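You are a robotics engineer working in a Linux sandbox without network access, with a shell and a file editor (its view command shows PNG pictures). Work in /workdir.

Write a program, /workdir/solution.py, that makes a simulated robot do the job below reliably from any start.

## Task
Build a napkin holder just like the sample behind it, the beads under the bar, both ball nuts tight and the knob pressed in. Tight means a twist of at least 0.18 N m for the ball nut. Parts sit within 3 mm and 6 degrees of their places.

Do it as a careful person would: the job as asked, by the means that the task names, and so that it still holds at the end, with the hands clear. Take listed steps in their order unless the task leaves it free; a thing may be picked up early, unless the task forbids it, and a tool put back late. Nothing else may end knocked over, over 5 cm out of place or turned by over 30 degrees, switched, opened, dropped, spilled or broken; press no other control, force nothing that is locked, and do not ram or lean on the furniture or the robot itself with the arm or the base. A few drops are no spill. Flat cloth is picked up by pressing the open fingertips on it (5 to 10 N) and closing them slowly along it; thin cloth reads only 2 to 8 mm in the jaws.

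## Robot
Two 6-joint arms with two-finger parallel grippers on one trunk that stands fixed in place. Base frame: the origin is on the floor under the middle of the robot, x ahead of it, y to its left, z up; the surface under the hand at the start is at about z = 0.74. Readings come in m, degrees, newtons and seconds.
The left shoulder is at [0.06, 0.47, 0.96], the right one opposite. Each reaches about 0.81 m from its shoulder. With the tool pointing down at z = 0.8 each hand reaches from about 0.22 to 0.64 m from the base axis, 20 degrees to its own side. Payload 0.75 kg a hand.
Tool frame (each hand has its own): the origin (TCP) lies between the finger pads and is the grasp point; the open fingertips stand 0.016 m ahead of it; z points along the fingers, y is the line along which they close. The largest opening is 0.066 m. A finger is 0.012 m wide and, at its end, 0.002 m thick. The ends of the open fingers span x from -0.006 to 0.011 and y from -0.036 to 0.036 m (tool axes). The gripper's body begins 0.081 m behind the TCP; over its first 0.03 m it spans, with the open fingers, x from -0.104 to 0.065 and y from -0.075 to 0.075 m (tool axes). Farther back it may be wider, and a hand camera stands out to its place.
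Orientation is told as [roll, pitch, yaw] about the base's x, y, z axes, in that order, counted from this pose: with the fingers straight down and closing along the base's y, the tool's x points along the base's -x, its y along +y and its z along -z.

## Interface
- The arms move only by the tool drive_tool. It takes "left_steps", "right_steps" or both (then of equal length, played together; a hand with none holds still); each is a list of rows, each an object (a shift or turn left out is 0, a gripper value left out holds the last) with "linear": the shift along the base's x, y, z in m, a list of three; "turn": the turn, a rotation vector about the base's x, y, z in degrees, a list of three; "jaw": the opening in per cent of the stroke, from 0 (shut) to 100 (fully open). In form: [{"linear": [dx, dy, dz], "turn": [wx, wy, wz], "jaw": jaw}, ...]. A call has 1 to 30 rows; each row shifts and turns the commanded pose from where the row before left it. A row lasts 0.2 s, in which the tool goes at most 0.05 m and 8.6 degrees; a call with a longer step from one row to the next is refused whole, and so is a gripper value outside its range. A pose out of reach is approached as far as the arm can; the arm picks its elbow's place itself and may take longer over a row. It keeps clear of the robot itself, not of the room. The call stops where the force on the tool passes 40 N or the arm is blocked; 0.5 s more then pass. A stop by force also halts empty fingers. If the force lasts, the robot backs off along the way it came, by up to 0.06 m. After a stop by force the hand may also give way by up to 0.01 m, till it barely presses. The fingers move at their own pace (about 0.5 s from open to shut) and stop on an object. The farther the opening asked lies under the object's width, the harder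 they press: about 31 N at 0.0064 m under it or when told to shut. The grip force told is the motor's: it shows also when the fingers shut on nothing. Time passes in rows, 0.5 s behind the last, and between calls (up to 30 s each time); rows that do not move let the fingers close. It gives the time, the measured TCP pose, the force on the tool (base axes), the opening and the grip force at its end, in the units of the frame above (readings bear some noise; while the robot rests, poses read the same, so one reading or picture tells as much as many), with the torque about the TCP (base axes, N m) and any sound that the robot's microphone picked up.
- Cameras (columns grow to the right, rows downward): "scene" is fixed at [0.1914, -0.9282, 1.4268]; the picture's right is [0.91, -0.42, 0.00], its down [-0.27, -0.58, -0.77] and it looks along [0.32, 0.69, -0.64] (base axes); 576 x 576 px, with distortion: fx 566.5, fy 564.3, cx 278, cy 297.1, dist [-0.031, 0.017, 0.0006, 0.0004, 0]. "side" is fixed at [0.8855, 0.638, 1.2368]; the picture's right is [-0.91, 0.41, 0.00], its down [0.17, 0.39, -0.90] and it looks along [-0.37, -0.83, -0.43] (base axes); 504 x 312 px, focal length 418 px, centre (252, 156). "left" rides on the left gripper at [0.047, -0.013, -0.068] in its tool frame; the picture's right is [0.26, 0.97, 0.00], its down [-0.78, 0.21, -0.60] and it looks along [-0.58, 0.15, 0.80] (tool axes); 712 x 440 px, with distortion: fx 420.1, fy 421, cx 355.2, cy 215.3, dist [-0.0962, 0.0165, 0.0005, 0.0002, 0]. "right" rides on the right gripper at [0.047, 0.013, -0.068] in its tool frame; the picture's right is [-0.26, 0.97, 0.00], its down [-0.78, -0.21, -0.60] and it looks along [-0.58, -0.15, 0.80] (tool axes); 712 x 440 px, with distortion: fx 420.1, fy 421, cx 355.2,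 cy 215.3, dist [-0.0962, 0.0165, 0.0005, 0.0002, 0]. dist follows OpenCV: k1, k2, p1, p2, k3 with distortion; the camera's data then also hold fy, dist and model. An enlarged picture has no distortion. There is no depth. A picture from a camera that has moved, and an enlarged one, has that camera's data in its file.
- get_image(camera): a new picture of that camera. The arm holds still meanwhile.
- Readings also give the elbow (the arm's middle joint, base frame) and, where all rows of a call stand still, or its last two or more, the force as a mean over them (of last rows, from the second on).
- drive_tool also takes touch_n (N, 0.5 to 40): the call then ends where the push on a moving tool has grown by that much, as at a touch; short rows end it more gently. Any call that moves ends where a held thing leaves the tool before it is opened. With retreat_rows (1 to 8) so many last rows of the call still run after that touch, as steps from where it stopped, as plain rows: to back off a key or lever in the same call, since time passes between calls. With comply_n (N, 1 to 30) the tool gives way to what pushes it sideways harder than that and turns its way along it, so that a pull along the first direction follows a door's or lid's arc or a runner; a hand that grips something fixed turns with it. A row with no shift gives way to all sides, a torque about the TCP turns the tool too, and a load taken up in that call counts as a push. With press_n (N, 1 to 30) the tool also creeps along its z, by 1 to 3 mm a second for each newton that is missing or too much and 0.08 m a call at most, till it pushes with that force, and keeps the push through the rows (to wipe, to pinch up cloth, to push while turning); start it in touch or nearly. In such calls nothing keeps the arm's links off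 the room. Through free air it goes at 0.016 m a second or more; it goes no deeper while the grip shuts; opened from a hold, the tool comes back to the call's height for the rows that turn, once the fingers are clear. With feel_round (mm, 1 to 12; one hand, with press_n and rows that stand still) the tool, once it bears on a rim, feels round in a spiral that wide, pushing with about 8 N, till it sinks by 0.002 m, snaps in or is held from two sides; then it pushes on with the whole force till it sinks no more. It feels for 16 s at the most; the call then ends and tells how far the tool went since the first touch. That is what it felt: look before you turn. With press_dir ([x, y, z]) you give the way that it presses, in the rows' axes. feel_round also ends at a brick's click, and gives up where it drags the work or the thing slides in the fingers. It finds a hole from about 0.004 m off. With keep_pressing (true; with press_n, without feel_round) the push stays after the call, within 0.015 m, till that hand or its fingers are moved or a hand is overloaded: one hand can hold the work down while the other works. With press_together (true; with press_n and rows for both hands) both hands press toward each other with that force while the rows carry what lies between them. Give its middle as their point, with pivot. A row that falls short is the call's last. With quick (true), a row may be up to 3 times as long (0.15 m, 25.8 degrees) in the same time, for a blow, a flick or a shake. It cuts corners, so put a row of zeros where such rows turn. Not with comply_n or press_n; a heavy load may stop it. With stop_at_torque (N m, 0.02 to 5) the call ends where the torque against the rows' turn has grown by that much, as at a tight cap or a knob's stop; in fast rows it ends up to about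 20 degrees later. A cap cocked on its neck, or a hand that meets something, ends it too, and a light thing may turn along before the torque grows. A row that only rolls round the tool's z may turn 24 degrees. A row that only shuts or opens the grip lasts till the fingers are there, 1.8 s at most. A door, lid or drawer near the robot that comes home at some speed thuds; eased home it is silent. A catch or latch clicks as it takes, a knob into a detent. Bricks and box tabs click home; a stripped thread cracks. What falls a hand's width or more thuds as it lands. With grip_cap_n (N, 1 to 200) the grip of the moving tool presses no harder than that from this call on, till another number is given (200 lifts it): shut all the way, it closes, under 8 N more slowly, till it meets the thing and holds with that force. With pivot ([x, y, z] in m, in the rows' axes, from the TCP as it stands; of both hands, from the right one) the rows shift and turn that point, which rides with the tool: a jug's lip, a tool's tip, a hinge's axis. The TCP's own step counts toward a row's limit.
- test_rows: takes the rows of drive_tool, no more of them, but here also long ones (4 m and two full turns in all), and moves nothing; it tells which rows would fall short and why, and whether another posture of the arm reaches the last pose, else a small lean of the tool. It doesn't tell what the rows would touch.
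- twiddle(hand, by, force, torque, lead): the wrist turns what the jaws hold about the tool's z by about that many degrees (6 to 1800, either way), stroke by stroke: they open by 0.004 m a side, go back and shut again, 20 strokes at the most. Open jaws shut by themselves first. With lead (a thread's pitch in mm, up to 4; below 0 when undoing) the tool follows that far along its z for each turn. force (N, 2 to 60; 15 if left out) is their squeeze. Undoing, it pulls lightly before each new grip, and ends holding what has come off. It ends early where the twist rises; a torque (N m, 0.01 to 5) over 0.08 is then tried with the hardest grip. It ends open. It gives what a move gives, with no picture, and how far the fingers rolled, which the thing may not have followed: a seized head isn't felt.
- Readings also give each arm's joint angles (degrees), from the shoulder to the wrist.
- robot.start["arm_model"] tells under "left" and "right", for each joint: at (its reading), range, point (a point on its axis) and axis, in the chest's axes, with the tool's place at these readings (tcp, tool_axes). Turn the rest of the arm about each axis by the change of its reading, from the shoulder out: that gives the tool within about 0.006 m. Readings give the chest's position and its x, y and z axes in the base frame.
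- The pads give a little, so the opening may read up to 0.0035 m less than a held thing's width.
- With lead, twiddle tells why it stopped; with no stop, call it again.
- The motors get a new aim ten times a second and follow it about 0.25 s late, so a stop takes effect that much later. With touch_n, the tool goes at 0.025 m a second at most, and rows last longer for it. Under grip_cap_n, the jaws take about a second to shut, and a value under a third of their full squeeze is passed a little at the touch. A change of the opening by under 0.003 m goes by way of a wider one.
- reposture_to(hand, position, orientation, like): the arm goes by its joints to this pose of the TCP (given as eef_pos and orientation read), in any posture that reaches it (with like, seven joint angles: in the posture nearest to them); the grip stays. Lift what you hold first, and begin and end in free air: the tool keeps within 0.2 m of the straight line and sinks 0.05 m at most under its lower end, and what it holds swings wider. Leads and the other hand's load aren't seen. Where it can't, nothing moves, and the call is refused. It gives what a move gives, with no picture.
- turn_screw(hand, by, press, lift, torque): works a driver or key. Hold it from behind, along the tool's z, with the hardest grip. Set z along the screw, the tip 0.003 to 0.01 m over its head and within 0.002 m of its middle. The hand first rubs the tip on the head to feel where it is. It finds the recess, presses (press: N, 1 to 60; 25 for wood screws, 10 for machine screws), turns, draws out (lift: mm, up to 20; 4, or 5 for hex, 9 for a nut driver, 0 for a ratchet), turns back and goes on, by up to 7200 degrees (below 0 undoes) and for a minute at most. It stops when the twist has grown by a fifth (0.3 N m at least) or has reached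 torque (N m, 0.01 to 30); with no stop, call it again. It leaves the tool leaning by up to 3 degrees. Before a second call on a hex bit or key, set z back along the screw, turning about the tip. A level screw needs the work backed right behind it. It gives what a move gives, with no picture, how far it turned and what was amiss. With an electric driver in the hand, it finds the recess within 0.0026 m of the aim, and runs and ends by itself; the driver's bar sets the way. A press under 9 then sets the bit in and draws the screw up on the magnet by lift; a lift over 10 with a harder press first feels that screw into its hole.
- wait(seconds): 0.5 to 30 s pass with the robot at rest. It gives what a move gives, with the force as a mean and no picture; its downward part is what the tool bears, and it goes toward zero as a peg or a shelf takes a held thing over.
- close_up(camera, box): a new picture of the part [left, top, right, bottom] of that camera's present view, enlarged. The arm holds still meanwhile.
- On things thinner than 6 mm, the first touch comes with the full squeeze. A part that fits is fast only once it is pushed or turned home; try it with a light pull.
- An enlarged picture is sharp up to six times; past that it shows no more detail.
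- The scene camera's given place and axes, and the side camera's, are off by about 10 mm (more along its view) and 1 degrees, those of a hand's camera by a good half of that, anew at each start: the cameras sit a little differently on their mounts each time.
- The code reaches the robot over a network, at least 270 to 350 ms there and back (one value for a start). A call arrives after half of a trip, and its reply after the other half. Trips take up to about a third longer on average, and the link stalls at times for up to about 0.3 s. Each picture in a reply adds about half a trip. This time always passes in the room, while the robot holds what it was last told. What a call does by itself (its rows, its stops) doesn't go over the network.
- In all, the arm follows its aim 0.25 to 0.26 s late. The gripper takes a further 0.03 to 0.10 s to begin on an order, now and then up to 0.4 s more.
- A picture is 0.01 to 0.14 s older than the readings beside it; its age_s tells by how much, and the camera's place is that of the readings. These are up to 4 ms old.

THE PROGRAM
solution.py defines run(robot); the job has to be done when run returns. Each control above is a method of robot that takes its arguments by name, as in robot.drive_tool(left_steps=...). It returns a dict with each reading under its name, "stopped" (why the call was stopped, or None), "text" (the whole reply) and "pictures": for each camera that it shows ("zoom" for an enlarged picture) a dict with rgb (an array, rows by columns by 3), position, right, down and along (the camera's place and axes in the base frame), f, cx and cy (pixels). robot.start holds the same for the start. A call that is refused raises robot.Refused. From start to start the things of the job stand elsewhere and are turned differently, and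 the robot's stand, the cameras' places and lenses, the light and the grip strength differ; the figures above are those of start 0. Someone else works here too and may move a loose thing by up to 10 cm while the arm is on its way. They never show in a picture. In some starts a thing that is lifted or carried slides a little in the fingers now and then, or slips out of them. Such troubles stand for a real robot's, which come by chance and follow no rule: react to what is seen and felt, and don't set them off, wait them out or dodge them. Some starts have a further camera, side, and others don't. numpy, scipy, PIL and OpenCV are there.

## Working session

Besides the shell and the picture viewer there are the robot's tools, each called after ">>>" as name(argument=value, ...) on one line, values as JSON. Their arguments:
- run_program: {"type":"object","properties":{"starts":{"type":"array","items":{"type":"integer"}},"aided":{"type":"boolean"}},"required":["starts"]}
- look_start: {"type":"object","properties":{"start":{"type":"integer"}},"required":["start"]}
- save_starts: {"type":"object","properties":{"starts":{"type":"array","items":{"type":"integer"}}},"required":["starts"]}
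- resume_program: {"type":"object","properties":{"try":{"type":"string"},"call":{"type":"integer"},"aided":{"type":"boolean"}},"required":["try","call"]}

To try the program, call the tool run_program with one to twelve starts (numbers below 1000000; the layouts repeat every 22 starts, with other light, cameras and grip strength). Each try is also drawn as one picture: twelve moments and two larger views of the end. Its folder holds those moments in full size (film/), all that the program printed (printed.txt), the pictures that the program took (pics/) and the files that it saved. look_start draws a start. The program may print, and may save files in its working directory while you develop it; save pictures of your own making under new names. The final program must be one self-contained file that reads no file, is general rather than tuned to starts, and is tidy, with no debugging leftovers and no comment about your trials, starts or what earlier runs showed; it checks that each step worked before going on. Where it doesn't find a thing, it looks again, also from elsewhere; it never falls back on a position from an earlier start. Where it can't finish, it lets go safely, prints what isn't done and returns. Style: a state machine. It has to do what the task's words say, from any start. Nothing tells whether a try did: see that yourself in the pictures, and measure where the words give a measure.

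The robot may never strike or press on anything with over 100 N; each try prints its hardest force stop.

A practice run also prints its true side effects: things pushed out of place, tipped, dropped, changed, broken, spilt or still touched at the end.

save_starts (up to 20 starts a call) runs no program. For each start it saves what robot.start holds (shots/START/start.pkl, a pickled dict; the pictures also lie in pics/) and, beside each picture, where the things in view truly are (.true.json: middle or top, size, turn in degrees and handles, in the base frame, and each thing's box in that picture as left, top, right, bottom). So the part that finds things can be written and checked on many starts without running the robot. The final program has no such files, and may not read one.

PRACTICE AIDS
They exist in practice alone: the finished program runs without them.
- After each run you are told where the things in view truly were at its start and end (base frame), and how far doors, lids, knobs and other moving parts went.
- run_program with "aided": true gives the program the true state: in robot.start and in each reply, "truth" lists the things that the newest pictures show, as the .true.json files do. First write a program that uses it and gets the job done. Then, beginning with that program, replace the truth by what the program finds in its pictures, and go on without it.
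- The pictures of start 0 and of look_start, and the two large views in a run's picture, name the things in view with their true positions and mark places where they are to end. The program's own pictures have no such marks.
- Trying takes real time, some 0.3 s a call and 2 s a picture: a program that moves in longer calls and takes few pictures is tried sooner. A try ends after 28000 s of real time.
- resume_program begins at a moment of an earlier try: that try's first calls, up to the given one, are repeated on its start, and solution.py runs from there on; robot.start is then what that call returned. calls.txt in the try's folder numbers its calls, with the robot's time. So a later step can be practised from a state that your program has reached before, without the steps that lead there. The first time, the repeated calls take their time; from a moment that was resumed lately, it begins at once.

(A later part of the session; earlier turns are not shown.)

```bash
cd /workdir; wc -l src/*.py; ls exp tools runs | head -100; cat tools/build.sh; cat tools/ed.py; cat tools/lg.sh
```

```text
   171 src/a_geometry.py
   486 src/b_vision.py
   128 src/c_shapes.py
    73 src/d_calibration.py
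   146 src/dev_log.py
   227 src/e_arm.py
   152 src/f_kit.py
   193 src/g_world.py
   108 src/h_finding.py
   247 src/i_eyes.py
   247 src/j_planner.py
   406 src/k_hands.py
   249 src/l_job.py
  2833 total
exp:
calib.py
common.py
d1.py
d2.py
d3.py
d4.py
e1.py
e2.py
e3.py
e4.py
empty.py
n1.py
n2.py
n3.py
s1.py
self.npy
world11.pkl
world12.pkl
world13.pkl
world14.pkl
world15.pkl
world16.pkl
world17.pkl
world18.pkl
world19.pkl
world20.pkl
world21.pkl
world3.pkl

runs:
003_start0
004_start0
005_start0
005_start1
005_start6
005_start8
006_start6
007_start6
008_start6
009_start6
010_start6
011_start28
011_start50
011_start6
012_start13
012_start28
012_start50
012_start6
013_start0
013_start1
013_start10
013_start2
013_start3
013_start4
013_start5
013_start6
013_start7
013_start8
013_start9
014_start11
014_start12
014_start13
014_start14
014_start15
014_start16
014_start17
014_start18
014_start19
014_start20
014_start21
014_start3
015_start13
015_start18
015_start21
015_start28
016_start18
016_start21
016_start40
016_start43
017_start18
017_start21
018_start13
018_start21
018_start28
018_start40
019_start1
019_start11
019_start13
019_start16
019_start18
019_start20
019_start21
019_start6
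020_start6
021_start6
022_start1
022_start18
022_start28
022_start6
#!/bin/bash
# build.sh [dev file]: without an argument, the final program
cd /workdir
if [ -z "$1" ]; then cat src/[a-z]_*.py > solution.py; else cat src/[a-z]_*.py src/dev_log.py "$@" > solution.py; fi
python3 -c "import ast;ast.parse(open('/workdir/solution.py').read())"
def sub(path, old, new):
    path='/workdir/src/'+path; s=open(path).read(); assert s.count(old)==1, (path, s.count(old), old); open(path,'w').write(s.replace(old,new))
def between(path, start, end, new):
    path='/workdir/src/'+path; s=open(path).read(); assert s.count(start)==1,(path,s.count(start),start); a=s.index(start); b=s.index(end,a+1) if end else len(s); open(path,'w').write(s[:a]+new+s[b:])
#!/bin/bash
# lg.sh run first last [extra filter]
awk -v a=$2 -v b=$3 '{n=substr($1,2)+0} n>=a && n<=b' /workdir/runs/$1/out.txt | grep -v "stored\|\] search\|STATE\|${4:-zzzz}" | cut -c1-${W:-150}
```

```bash
cd /workdir; cat src/l_job.py
```

```text
# ---------------------------------------------------------------- the job

PATIENCE = 9        # how many troubles in a row are borne before the job is given up


class Job:
    """The state machine: each state is a method that returns the next one."""

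    def __init__(self, robot):
        self.robot, self.belief = robot, Belief()
        self.arms = [Arm(robot, self.belief, hand) for hand in ("left", "right")]
        self.world = World(self.belief)
        self.eyes = Eyes(robot, self.belief, self.world)
        self.planner = Planner(self.world, self.arms)
        self.hands = Hands(self.world, self.eyes, self.planner)
        self.move = self.seat = self.arm = None
        self.troubles = self.idle_moves = self.progress = 0

    def run(self, state):
        while state:
            try:
                note_state(self, state)  #dbg
                state = state()
            except (Trouble, self.robot.Refused) as trouble:
                print(trouble)
                log("TROUBLE", trouble)  #dbg
                self.troubles += 1
                state = None if state == self.leave else self.recover if self.troubles < PATIENCE else self.leave

    # getting one's bearings

    def survey(self):
        """Take the arms out of the way, find the fixtures and read the sample."""
        world, eyes = self.world, self.eyes
        for arm in self.arms:
            eyes.learn_mount(arm, None if self.troubles else self.robot.start["pictures"][arm.hand])
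            self.hands.park(arm)
        views = eyes.scene_views(WORK if self.troubles else None)
        for fixture in (world.sample, world.rack, world.tray, world.base):
            eyes.align(views)
            if not eyes.find_fixture(fixture, views, eyes.scene_camera, ["scene"]):
                raise Trouble(f"the {fixture.name} was not found")
        world.lay_out([DARK_SPINDLE, PALE_SPINDLE, PALE_SPINDLE, DARK_SPINDLE] * 2)
        return self.calibrate

    def calibrate(self):
        """Let each hand see the fixtures from several sides, which tells the arm's errors and their exact places."""
        world = self.world
        for arm in [arm for arm in self.arms if arm.held] or self.arms[::-1]:
            side = -math.copysign(1, arm.shoulder[1])
            own = min(world.rack, world.tray, key=lambda fixture: norm(fixture.T[:3, 3] - arm.shoulder))
            for fixture, distance, turn, slope in ((own, 0.34, 0, 15), (world.base, 0.38, 0, 25), (world.base, 0.32, 70, 20),
                                                   (world.base, 0.32, -60, 30)):
                self.hands.view(arm, fixture.T[:3, 3], distance, turn * side, slope)
        return self.choose if any(arm.held for arm in self.arms) else self.take_stock

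    def take_stock(self):
        """Make sure from the scene camera of where the fixtures and the loose parts are, and find those that are not there."""
        world, eyes = self.world, self.eyes
        for arm in self.arms:
            self.hands.park(arm)
        views = eyes.scene_views(WORK)
        for fixture in world.fixtures[:3]:
            before = fixture.T
            if not eyes.confirm(fixture, views) and eyes.find_fixture(fixture, views, eyes.scene_camera, ["scene"]):
                if norm(difference(fixture.T, before) * vec(1, 1, 1, 0.1, 0.1, 0.1)) > 0.005:
                    return self.calibrate
            eyes.align(views)
        eyes.find_parts(views, [part for part in world.parts if not part.arm and not part.done], 0.07)
        return self.choose

    def search(self):
        """Look with the hands' cameras for the parts that are needed next and are nowhere to be seen."""
        world, eyes = self.world, self.eyes
        missing = world.missing
        places = [part.last_seen for part in missing if part.last_seen is not None] + [world.base.T[:3, 3]]
        grid = [vec(x, y, TRAY_Z) for x in (0.3, 0.48, 0.66) for y in np.arange(-0.66, 0.45, 0.18)]
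        eyes.refuted.clear()
        for place in places + sorted(grid, key=lambda point: norm(point - places[0])):
            view = self.hands.view(self.hands.nearest(place), vec(*place[:2], TRAY_Z), 0.3, (0, 50, -50)[self.troubles % 3])
            if view:
                eyes.find_seated(view, missing, world.stage)
                eyes.find_parts([view], [part for part in missing if part.local is None], 0.2, around(place, 0.15))
            if any(part.local is not None for part in missing):
                return self.choose
        self.troubles += PATIENCE // 3
        raise Trouble(f"a {missing[0].kind.name} is nowhere to be seen")

    def recover(self):
        """Get one's bearings again after a trouble. A part in hand stays over the table, and is to be taken anew."""
        world, eyes = self.world, self.eyes
        for arm in self.arms:
            arm.planned = arm.q
        if not world.parts:
            return self.survey
        fixture = self.seat.fixture if self.seat else world.base
        arm = self.hands.nearest(fixture.T[:3, 3])
        if not arm.held:
            return self.take_stock
        for turn in (0, 45, -45):
            view = self.hands.view(arm, fixture.T[:3, 3], 0.36, turn)
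            if view and fixture in view.marks:
                arm.held.failed.append((arm, arm.held.grasp))
                arm.held.grasp = Grasp(arm.held.grasp.T, arm.held.grasp.width, fitting=False)
                return self.choose
            if view and eyes.find_fixture(fixture, [view], arm.camera_function(arm.q), arm.names, around(fixture.T[:3, 3], 0.1)):
                return self.calibrate
        return self.take_stock

    # the work

    def choose(self):
        """Decide what to do next."""
        world, planner = self.world, self.planner
        done = sum(seat.done for seat in world.seats)
        if done > self.progress:
            self.progress, self.troubles, self.idle_moves = done, 0, 0
        self.idle_moves += 1
        if not world.stage or self.idle_moves > 40:
            return self.leave
        held = next((arm.held for arm in self.arms if arm.held), None)
        if not held and world.missing:
            return self.search
        if not held and planner.pulls():
            return self.shift_base
        for seat in sorted(world.stage, key=lambda seat: (not seat.part, -norm((seat.T - world.rack.T)[:3, 3]))):
            self.seat, self.arm = seat, None
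            if seat.part and seat.part.kind is seat.kind and not held:
                return self.screw if seat.kind is NUT else self.check
            self.move = None if seat.part or held and held.kind is not seat.kind else planner.route(seat)
            if self.move:
                log("MOVE", seat.kind.name, self.move.arm.hand, "%.1f/%.1f" % (self.move.effort, self.move.cost), self.move.final,  #dbg
                    self.move.part.T[:3, 3], self.move.spot[:3, 3])  #dbg
                return self.carry if held else self.pick
        log("NO ROUTE", world.stage[0].kind.name)  #dbg
        if held:
            self.move = planner.stow(held)
            return self.carry if self.move else self.leave
        return self.loosen

    def loosen(self):
        world = self.world
        world.stages.remove(next(stage for stage in world.stages if world.stage[0] in stage))
        return self.choose

    def shift_base(self):
        """Clear the way for the base, and draw it within reach."""
        world = self.world
        pulls = self.planner.pulls()
        outline = np.vstack([apply(T, BASE_AREA) for _, T in pulls])
        swept = cKDTree(outline[:, :2])
        log("PULLS", [int(r) for r, _ in pulls], difference(pulls[-1][1], world.base.T) * U6)  #dbg
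        for part in world.things(*world.fixtures):
            points = apply(part.T, part.kind.bulk)
            if not part.seat and points[:, 2].min() < TABLE_Z + 0.012 and swept.query(points[:, :2])[0].min() < 0.012:
                self.move = self.planner.stow(part, lambda points: swept.query(points[..., :2])[0] > 0.03)
                if self.move:
                    return self.pick
        rod = pulls[0][0]
        arm = self.hands.pull(rod, [T for _, T in itertools.takewhile(lambda pull: pull[0] == rod, pulls[:5])])
        view = self.hands.view(arm, world.base.T[:3, 3], 0.3, 0, 20)
        log("base", difference(world.base.T, pulls[-1][1]) * U6)  #dbg
        if not view or world.base not in view.marks:
            raise Trouble("the base is not where it was drawn")
        return self.choose

    def pick(self):
        return self.carry if self.hands.pick(self.move) else self.choose

    def carry(self):
        move = self.move
        self.arm, self.seat = move.arm, move.seat
        if not move.seat:
            self.hands.set_down(move.arm, move.spot)
            return self.choose
        if move.part.kind is NUT:
            self.hands.start_nut(move.arm, move.seat)
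            return self.screw
        self.hands.put_in(move.arm, move.seat, move.final)
        return self.check if move.final else self.choose

    def screw(self):
        """Turn the nut, stroke by stroke, down its rod until it meets the collar."""
        seat, hands = self.seat, self.hands
        self.arm = self.arm or hands.reach_nut(seat)
        for _ in range(12):
            hands.wind_back(self.arm, seat)
            if hands.stroke(self.arm, 2 * WOUND_BACK, 20 * DEG, 0.1):
                return self.tighten
        raise Trouble("the ball nut does not come down")

    def tighten(self):
        """Turn the nut on slowly until it withstands the full twist."""
        seat, hands = self.seat, self.hands
        for press in (4, 4, 8, 8):
            hands.wind_back(self.arm, seat)
            if hands.height(seat.part, seat) > 0.003:
                return self.screw
            if hands.stroke(self.arm, 44 * DEG, 2 * DEG, TIGHT, press):
                return self.check
        raise Trouble("the ball nut does not come tight")

    def check(self):
        """See that the part sits all the way down in its seat, if need be from several sides."""
        seat, part, hands = self.seat, self.seat.part, self.hands
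        arm = self.arm or hands.nearest(seat.T[:3, 3])
        if self.arm:
            hands.step_back(arm)
        for turn in [None] * bool(self.arm) + [0, 60, -60]:
            view = hands.sight(arm, seat.fixture) if turn is None else hands.view(arm, seat.T[:3, 3], 0.22, turn, 35)
            if view and self.eyes.inspect(view, seat):
                log("CHECK", seat.kind.name, "%.1f" % (hands.height(part, seat) * 1e3))  #dbg
                seat.done = hands.height(part, seat) < (0.0015, 0.002, 0.003, 0.003)[seat.failures] or part.kind is NUT
                return self.choose if seat.done else self.press
        part.lose()
        raise Trouble(f"the {seat.kind.name} is not in its place")

    def press(self):
        """Press home a part that stands too high, a long one on both its ends."""
        seat, part = self.seat, self.seat.part
        if seat.failures == 3:
            print(f"the {seat.kind.name} does not go all the way down")
            return self.leave
        seat.failures += 1
        top = np.abs(part.T[2, :3]) @ part.kind.high
        for along in (-0.045, 0.045) if part.kind.length > 0.1 else (0.0,):
            self.arm = self.hands.poke(seat, apply(part.T, (along, 0, 0)) + UP * top, max(seat.push, 10))
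        return self.check

    def leave(self):
        """Tell what is not done, put down what is in hand, and take the hands away."""
        undone = [seat.kind.name for seat in self.world.seats if not seat.done]
        if undone or not self.world.seats:
            print("Not done:", ", ".join(undone) or "the whole holder")
        for arm in self.arms:
            arm.planned = arm.q
            if arm.held:
                move = self.planner.stow(arm.held)
                self.hands.put_down(arm, move and move.spot)
        for arm in self.arms:
            self.hands.park(arm)


def run(robot):
    robot = record(robot)  #dbg
    job = Job(robot)
    job.run(dev_start(job))  #dbg
```

```bash
cd /workdir; cat src/k_hands.py
```

```text
# ---------------------------------------------------------------- handling

ROD_GRASPS = sum((pinch(14, floor, tilt, cost=floor / 40) for floor in (28, 55, 82) for tilt in (0, 12, 24, 36, 45)), [])
POKES = sum((pinch(0, 1.5, tilt) for tilt in (0, 10, 20, 30, 40)), [])
PROBES = [np.zeros(3)] * 3 + [radius * MM * heading((k + radius) * 2.1) for radius in (1.1, 1.6, 2.2) for k in range(3)]
WOUND_BACK = 162 * DEG      # how far the last joint turns to each side in a stroke on a nut
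NUT_DEPTH, NUT_JAW = 0.005, 0.037     # how far ahead of the tool's origin a nut is gripped, and the opening between strokes
TIGHT = 0.23                # N m


class Hands:
    """What the arms can do: get about, look, take, put down, put in, press, screw and pull."""

    def __init__(self, world, eyes, planner):
        self.world, self.eyes, self.planner, self.arms = world, eyes, planner, planner.arms

    # getting about

    def above(self, arm, T, height):
        """Joint angles that rise from T by up to that height, drawn toward the shoulder as far as the arm's length asks."""
        inward, path = unit((arm.shoulder - T[:3, 3]) * vec(1, 1, 0)), []
        for z in np.linspace(0, height, math.ceil(height / 0.025) + 1)[1:]:
            tries = (arm.joints_for(shifted(T, UP * z + inward * d), 4 * DEG) for d in np.arange(0, 0.1, 0.004))
            path += list(itertools.islice((q for q in tries if q is not None), 1))
        return path

    def headroom(self, arm, path, relief, width):
        poses = np.array([arm.tool_at(q) for q in path])
        points = list(hand_points(poses, width, 0.0))
        if arm.held:
            points.append(spread_out(poses @ arm.held.local, arm.held.kind.bulk))
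        return min(relief.rooms(np.hstack(points), 19)[0].min(), clear_of_beam(poses).min() + 0.012)

    def go(self, arm, T, jaw=None, height=0.0):
        """Go to that height over a pose: up, across at the lowest level that is clear, and down."""
        end = arm.joints_for(T, 4 * DEG)
        if end is None:
            raise Trouble(f"the {arm.hand} hand cannot get there")
        relief, width = Relief(self.world.things()), max(arm.width, jaw or 0)
        rising = [arm.planned] + self.above(arm, arm.tool_at(arm.planned), 0.2)
        sinking = ([end] + self.above(arm, T, height))[-1:]
        sinking += self.above(arm, arm.tool_at(sinking[0]), 0.2)
        ways = []
        for level in np.arange(TABLE_Z, 1.15, 0.02):
            up, down = (path[:1] + [q for q in path[1:] if arm.tool_at(q)[2, 3] < level] for path in (rising, sinking))
            if not ways or (len(up), len(down)) != (len(ways[-1][1]), len(ways[-1][2])):
                ways.append((self.headroom(arm, up[-1:] + arm.swing(up[-1], down[-1], 0.015), relief, width), up, down))
                if ways[-1][0] > 0.014:
                    break
        room, up, down = max(ways, key=lambda way: way[0])
        log("go", arm.hand, T[:3, 3], "room %.0f" % (room * 1e3), len(up), len(down))  #dbg
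        if room < 0.002:
            raise Trouble(f"the {arm.hand} hand has no clear way")
        if len(up) > 1 and jaw is not None:
            arm.drive(up[1:])
            up = up[-1:]
        arm.drive(up[1:] + up[1:][-1:] + arm.swing(up[-1], down[-1], 0.032 if arm.held else 0.044) + down[::-1], jaw)

    def park(self, arm):
        side = math.copysign(1, arm.shoulder[1])
        T = pose(arm.shoulder + vec(0.2, side * 0.1, 0.09), tool_axes(side * 1.6))
        if norm((arm.T - T)[:3, 3]) > 0.03:
            self.go(arm, T)

    def travel(self, arm, T, jaw=None, height=0.0):
        for other in self.arms:
            if other is not arm:
                self.park(other)
        self.go(arm, T, jaw, height)

    def view(self, arm, target, distance=0.3, turn=0, slope=20):
        """Look at a point from that far, turned from the arm's own direction and sloping by about so many degrees."""
        radial = math.atan2(*(target - arm.shoulder)[1::-1])
        ray = arm.mount[:3, :3] @ unit(vec(0, -0.2, 1))
        ways = np.array(list(itertools.product(range(-150, 151, 15), range(0, 51, 10), distance + vec(0, 0.04, 0.08))))
        axes = (tool_axes(radial + a * DEG, (b - 24) * DEG) for a, b, _ in ways)
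        poses = np.array([pose(target - R @ (ray * way[2] + arm.mount[:3, 3]), R) for R, way in zip(axes, ways)])
        cost = arm.strain(poses) + (((ways - (turn, slope, distance)) / (40, 15, 0.04)) ** 2).sum(1)
        cost[poses[:, 2, 3] < 0.93] = np.inf
        if not np.isfinite(cost.min()):
            return None
        self.travel(arm, poses[cost.argmin()], None if arm.held else STROKE)
        return self.eyes.look(arm)

    def nearest(self, point):
        """The arm that has something in hand, or else the one nearer to the point."""
        return min(self.arms, key=lambda arm: (not arm.held, norm(point - arm.shoulder)))

    def hover(self, arm, T, target, jaw):
        """Go to a pose a little over T from which the camera has the target in view, and look."""
        poses = np.array([shifted(T, UP * up - T[:3, 2] * back) for up in (0, 0.018, 0.036, 0.06, 0.09) for back in (0, 0.02, 0.04)])
        seen = np.array([apply(inv(P @ arm.mount), target) for P in poses])
        height = poses[:, 2, 3] - T[2, 3]
        cost = (np.maximum(np.abs(np.arctan2(seen[:, 1], seen[:, 2])) / DEG - 17, 0) / 4) ** 2 + 15 * height + 9 * (height < 0.034)
        cost += arm.strain(poses) + crowding(Relief(self.world.things()), shifted(poses, -UP * 0.012), jaw, 0.0)
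        self.travel(arm, poses[cost.argmin()] if np.isfinite(cost.min()) else shifted(T, UP * 0.04), jaw)
        return self.eyes.look(arm)

    def sight(self, arm, fixture):
        """Look, and make sure of the fixture's place and of how the held part sits."""
        view = self.eyes.look(arm)
        if fixture in view.missed:
            raise Trouble(f"the {fixture.name} is not where it was")
        if arm.held:
            self.eyes.check_hold(view, arm)
            if arm.width < arm.held.grasp.width - 0.0036:
                raise Trouble(f"the {arm.held.kind.name} has slid in the fingers")
        return view

    def poise(self, arm, T):
        """From nearby, come to the pose, ready to go down."""
        q = arm.joints_for(T, 6 * DEG)
        if q is None:
            raise Trouble(f"the {arm.hand} hand cannot get there")
        arm.drive(arm.swing(arm.planned, q, 0.025), run_up=arm.sides(q, -UP))

    def lower(self, arm, depth, pace=0.004):
        count = max(math.ceil(abs(depth) / pace), 1)
        if arm.slide([-UP * depth / count] * count, rest=1)["stopped"]:
            raise Trouble(f"the {arm.hand} hand ran into something")

    def rise(self, arm, height):
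        """Go straight up by that height, however far the command had been ahead of the tool."""
        level = arm.T[2, 3] + height
        for _ in range(3):
            if arm.T[2, 3] < level - 0.004:
                self.lower(arm, arm.T[2, 3] - level - 0.006)
        arm.planned = arm.q

    def descend(self, arm, point, level, pace=0.005):
        """Go down till the point of the tool is at the level or is held up; tells by how much it stays above."""
        spare, depth = 0.008, apply(arm.T, point)[2] - level
        for _ in range(4):
            if depth < 0.0008 or spare < 0:
                break
            self.lower(arm, depth, pace)
            depth = apply(arm.T, point)[2] - level
            spare -= depth
        return depth

    def come_down(self, arm, T, point, within=0.0008):
        """Go straight down into the pose from a little above it; tells by how much the tool stays short."""
        self.poise(arm, shifted(T, UP * 0.02))
        arm.settle(shifted(T, UP * 0.02), point, within)
        short = self.descend(arm, point, apply(T, point)[2])
        log("down", difference(arm.T @ pose(point), T @ pose(point)) * U6, arm.force)  #dbg
        return short

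    def step_back(self, arm, height=0.02):
        arm.drive(self.above(arm, arm.tool_at(arm.planned), height), rest=1)

    # taking and leaving

    def pick(self, move):
        """Take the part, or find that it lies otherwise than the move supposed."""
        arm, part, plain = move.arm, move.part, move.grasp.plain
        for _ in range(3):
            view = self.hover(arm, move.taking, apply(move.taking, TIP), plain.width + 2 * move.grasp.gap + 0.001)
            if not self.eyes.refind(view, part, 0.03):
                self.eyes.refuted.append((part.kind, part.T[:3, 3]))
                part.lose()
                raise Trouble(f"a {part.kind.name} is not where it was")
            grasps = [grasp for grasp in part.kind.grasps if grasp.plain is plain]
            new = self.planner.takes(arm, part, Relief(self.world.things(part)), grasps, move.taking).get(plain)
            if not new or new.effort > move.effort + 2.5:
                return False
            change, gap = difference(new.taking, move.taking), move.grasp.gap
            move.taking, move.grasp = new.taking, new.grasp
            if norm(change[:3]) < 0.01 and norm(change[3:]) < 16 * DEG and gap == move.grasp.gap:
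                break
        part.failed.append((arm, plain))
        if self.come_down(arm, move.taking, TIP) > 0.0025:
            raise Trouble(f"the fingers did not get down beside the {part.kind.name}")
        gentle = part.seat is not None and move.grasp is not plain
        arm.play([], 0.0, **({"grip_cap_n": 5} if gentle else {}))
        log("grip %.1f %.1f" % (arm.width * 1e3, arm.squeeze), difference(arm.T, move.taking) * U6, arm.force)  #dbg
        if not -0.0042 < arm.width - plain.width < 0.001 + 0.004 * gentle:
            arm.play([], plain.width + 2 * move.grasp.gap, grip_cap_n=200)
            raise Trouble(f"the fingers did not close on the {part.kind.name}")
        offset = apply(inv(arm.T) @ move.taking, TIP) - TIP
        part.move(arm.T @ pose(offset * vec(1, 0, 1)) @ inv(plain.T), arm=arm)
        part.grasp = plain
        self.lower(arm, -0.024)
        if gentle:
            arm.play([], 0.0, grip_cap_n=200)
        arm.planned = arm.q
        part.failed.pop()
        return True

    def letting_go(self, arm, spot, lift):
        """The tool's pose that has the held part at the spot, in the handiest of the turns that are alike."""
        part = arm.held
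        grasp = Grasp(inv(part.local), part.grasp.width)
        found = options(arm, spot @ part.kind.alike, [grasp], Relief(self.world.things()), lift)
        if not found:
            raise Trouble(f"the {part.kind.name} cannot be put there as it is held")
        return found[grasp][1]

    def let_go(self, arm, T, seat=None):
        part = arm.held
        part.move(T, seat)
        arm.play([], part.grasp.width + 0.008)
        arm.planned = arm.q

    def set_down(self, arm, spot):
        part = arm.held
        self.travel(arm, self.letting_go(arm, spot, 0.022), height=0.04)
        self.eyes.check_hold(self.eyes.look(arm), arm)
        if self.come_down(arm, self.letting_go(arm, spot, 0.022), part.local[:3, 3], 0.003) > 0.004:
            raise Trouble(f"the {part.kind.name} met something on its way down")
        self.let_go(arm, Relief(self.world.things()).lay(part.kind, part.T))
        self.step_back(arm)

    def put_down(self, arm, spot):
        """Get rid of the held part gently: over the spot if it can be reached, else right where the hand is."""
        if spot is not None:
            with contextlib.suppress(Trouble):
                self.travel(arm, self.letting_go(arm, spot, 0.022), height=0.04)
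        part = arm.held
        if part:
            arm.slide([-UP * 0.008] * math.ceil((part.T[2, 3] - TABLE_Z) / 0.008), touch_n=4)
            self.let_go(arm, part.T)

    # putting in

    def height(self, part, seat):
        return part.T[2, 3] - seat.T[2, 3]

    def sink(self, arm, seat, entry):
        """Let the held part gently down past a height at which it has to find its way in; tells whether it did."""
        part, borne = arm.held, 0.0
        for _ in range(5):
            over = self.height(part, seat) - entry
            if over < -0.0035 or arm.force[2] > 6 or borne > 5:
                break
            if over > 0.001:
                self.lower(arm, over + 0.0035, 0.003)
            else:
                borne += 2.5
                arm.bear(2.5, rest=1)
            log("sink", difference(part.T, shifted(seat.T, UP * entry))[:3] * 1e3, arm.force, borne)  #dbg
        return self.height(part, seat) < entry - 0.003

    def enter(self, arm, seat, placed):
        """Bring the held part over a seat and start it in; placed is the part's pose there, in the fixture's axes.

        Where it comes to bear on the rim, it is lifted and tried again, a little to one side after another."""
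        part, entry, drift = arm.held, seat.entries[0], np.zeros(3)
        span, foot = part.kind.high[0] * (part.kind.length > 0.06), -placed[2, :3] * part.kind.depth

        def tool(offset=0.0):
            return shifted(seat.fixture.T @ placed, UP * (entry + 0.006) + offset) @ inv(part.local)
        self.travel(arm, tool(), height=0.016)
        self.sight(arm, seat.fixture)
        for probe in PROBES:
            self.poise(arm, tool(probe - drift))
            self.sight(arm, seat.fixture)
            arm.settle(tool(probe - drift), apply(part.local, foot), 0.0006, span)
            if self.sink(arm, seat, entry):
                return
            drift += 0.4 * (apply(part.T, foot) - seat.T[:3, 3] - probe) * vec(1, 1, 0)
            drift *= min(1.0, 0.001 / norm(drift))
            self.rise(arm, 0.012)
        raise Trouble(f"the {part.kind.name} does not go in")

    def insert(self, arm, seat):
        """Bring the held part down into a seat, as far as it goes by itself; tells its pose there in the fixture's axes."""
        part = arm.held
        placed = inv(seat.fixture.T) @ self.letting_go(arm, seat.T, seat.entries[0] + 0.005) @ part.local
        self.enter(arm, seat, placed)
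        for entry in seat.entries[1:]:
            self.descend(arm, part.local[:3, 3], seat.T[2, 3] + entry + 0.004, 0.006)
            log("second", difference(part.T, shifted(seat.fixture.T @ placed, UP * entry)) * U6, arm.force)  #dbg
            swings = [] if self.sink(arm, seat, entry) else [1.2, -2.4, 3.6, -4.8, 6, -7.2, 3.6]
            while swings and self.height(part, seat) > entry - 0.003:
                arm.send([lever(part.T[:3, 3], arm.T[:3, 3]) @ vec(0, 0, 0, 0, 0, swings.pop(0) * DEG / 4)] * 4, rest=1)
                log("wiggle", difference(part.T, shifted(seat.fixture.T @ placed, UP * entry)) * U6, arm.force)  #dbg
            if self.height(part, seat) > entry - 0.003:
                raise Trouble(f"the {part.kind.name} does not go over the spindles")
        self.descend(arm, part.local[:3, 3], seat.T[2, 3], 0.007 if seat.entries[-1] > 0.02 else 0.003)
        log("in", difference(part.T, seat.fixture.T @ placed) * U6, arm.force)  #dbg
        return placed

    def push(self, arm, force):
        """Press down with the force, and ease off again."""
        more = force - max(arm.force[2] - 3, 0)
        reply = arm.bear(more, rest=2)
        log("push", force, arm.T[:3, 3] * 1e3, arm.force)  #dbg
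        if not reply["stopped"]:
            arm.bear(-force)
        log("eased", arm.T[:3, 3] * 1e3, arm.force)  #dbg

    def put_in(self, arm, seat, final):
        part = arm.held
        placed = self.insert(arm, seat)
        if final and seat.push:
            log("before", arm.T[:3, 3] * 1e3)  #dbg
            self.push(arm, seat.push)
        self.let_go(arm, shifted(seat.fixture.T @ placed, UP * max(self.height(part, seat), 0)), seat)

    def poke(self, seat, point, force):
        """Press on a point of a seated part with the shut fingertips."""
        relief = Relief(self.world.things(seat.part))
        found = [(cost + grasp.cost, arm, T) for arm in self.arms
                 for grasp, (cost, T) in options(arm, pose(point) @ UPRIGHT, POKES, relief, 0.022).items()]
        if not found:
            raise Trouble(f"the {seat.kind.name} cannot be pressed")
        _, arm, T = min(found, key=lambda item: item[0])
        local = inv(seat.fixture.T) @ T
        if seat.fixture in self.hover(arm, T, point, 0.0).missed:
            raise Trouble(f"the {seat.fixture.name} is not where it was")
        self.come_down(arm, shifted(seat.fixture.T @ local, -UP * 0.002), TIP)
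        self.push(arm, force)
        arm.planned = arm.q
        return arm

    # screwing

    def winding(self, arm, point):
        """The upright pose over a point from which the last joint has a whole stroke before it."""
        poses = np.array([pose(point, tool_axes(a * DEG)) for a in range(0, 360, 2)])
        miss = np.abs(arm.solve(poses)[:, 5] + WOUND_BACK)
        if np.isnan(miss).all():
            raise Trouble(f"the {arm.hand} hand cannot get there")
        return poses[np.nanargmin(miss)]

    def start_nut(self, arm, seat):
        """Set the held nut on its rod and give it the first turn."""
        nut = arm.held
        R = self.winding(arm, seat.T[:3, 3] + UP * seat.entries[0])[:3, :3]
        self.enter(arm, seat, inv(seat.fixture.T) @ pose(seat.T[:3, 3], R @ nut.local[:3, :3]))
        arm.roll(WOUND_BACK - arm.q[5], 20 * DEG)
        arm.relax(0.005)
        nut.move(shifted(seat.T, UP * 0.005), seat)
        arm.play([], NUT_JAW)

    def reach_nut(self, seat):
        """Come down with open fingers about a nut that is on its rod."""
        arm = self.nearest(seat.T[:3, 3])
        self.travel(arm, self.winding(arm, seat.part.T[:3, 3] + UP * NUT_DEPTH), NUT_JAW, 0.035)
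        self.wind_back(arm, seat)
        return arm

    def wind_back(self, arm, seat):
        """Turn the open fingers back for a new stroke, and see to it that the nut is well between them."""
        arm.roll(-WOUND_BACK - arm.q[5], 23.5 * DEG)
        for slack in (1.0, 1.0, 1.2, 1.5):
            if not self.eyes.follow_nut(arm, seat):
                seat.part.lose()
                raise Trouble("the ball nut is not on its rod")
            place = seat.part.T[:3, 3]
            if (np.abs(apply(inv(arm.T), place) - UP * NUT_DEPTH) < slack * mm(2, 3, 4.5)).all():
                return
            arm.planned = arm.q
            self.come_down(arm, self.winding(arm, place + UP * NUT_DEPTH), np.zeros(3))
            arm.relax(0.001)
        raise Trouble("the fingers do not come to stand about the ball nut")

    def stroke(self, arm, angle, rate, twist, press=0.0):
        """Grip the nut and turn it; tells whether it withstood the twist. Pressing keeps the base from turning along."""
        arm.play([], 0.0)
        held = abs(arm.width - 0.023) < 0.003
        if held and press:
            arm.bear(press)
        stop = held and arm.roll(angle, rate, stop_at_torque=twist)["stopped"]
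        log("stroke", twist, bool(stop), "q6 %.0f" % (arm.q[5] / DEG), arm.moment, arm.force, "w %.1f" % (arm.width * 1e3))  #dbg
        if held and press:
            arm.relax(0.0)
        arm.play([], NUT_JAW)
        return bool(stop) and "torque" in stop

    # moving the base

    def pull(self, rod, poses):
        """Draw the base along by one of its rods, so that it goes through about these poses."""
        base = self.world.base
        places = [apply(T, RODS[rod]) for T in [base.T] + poses]
        distance = self.planner.distances(np.array(places))
        arm = self.arms[distance.max(1).argmin()]
        offset = places[distance[self.arms.index(arm)].argmax()] - places[0]
        found = options(arm, pose(places[0]) @ UPRIGHT, ROD_GRASPS, Relief(self.world.things()), 0.03)
        found = [(cost + grasp.cost + arm.strain(shifted(T, offset)), T) for grasp, (cost, T) in found.items()]
        if not found:
            raise Trouble("the base's rod cannot be reached")
        T = min(found, key=lambda item: item[0])[1]
        self.travel(arm, T, 0.026, ROD_TOP + BASE_Z + 0.025 - apply(T, TIP)[2])
        self.sight(arm, base)
        self.come_down(arm, shifted(T, apply(base.T, RODS[rod]) - places[0]), TIP, 0.0015)
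        arm.play([], 0.0)
        if not 0.002 < arm.width < 0.008:
            arm.play([], 0.026)
            raise Trouble("the fingers did not close on the base's rod")
        start, path, goal = arm.T, [], base.T
        for a, b, after in zip(places, places[1:], poses):
            piece = arm.straight(shifted(start, a - places[0]), shifted(start, b - places[0]), 0.006)
            if piece is None:
                break
            path, goal = path + piece, after
        self.eyes.base_drawn(goal, rod)
        try:
            arm.drive(path, rest=1)
        finally:
            arm.play([], 0.026)
        return arm
```

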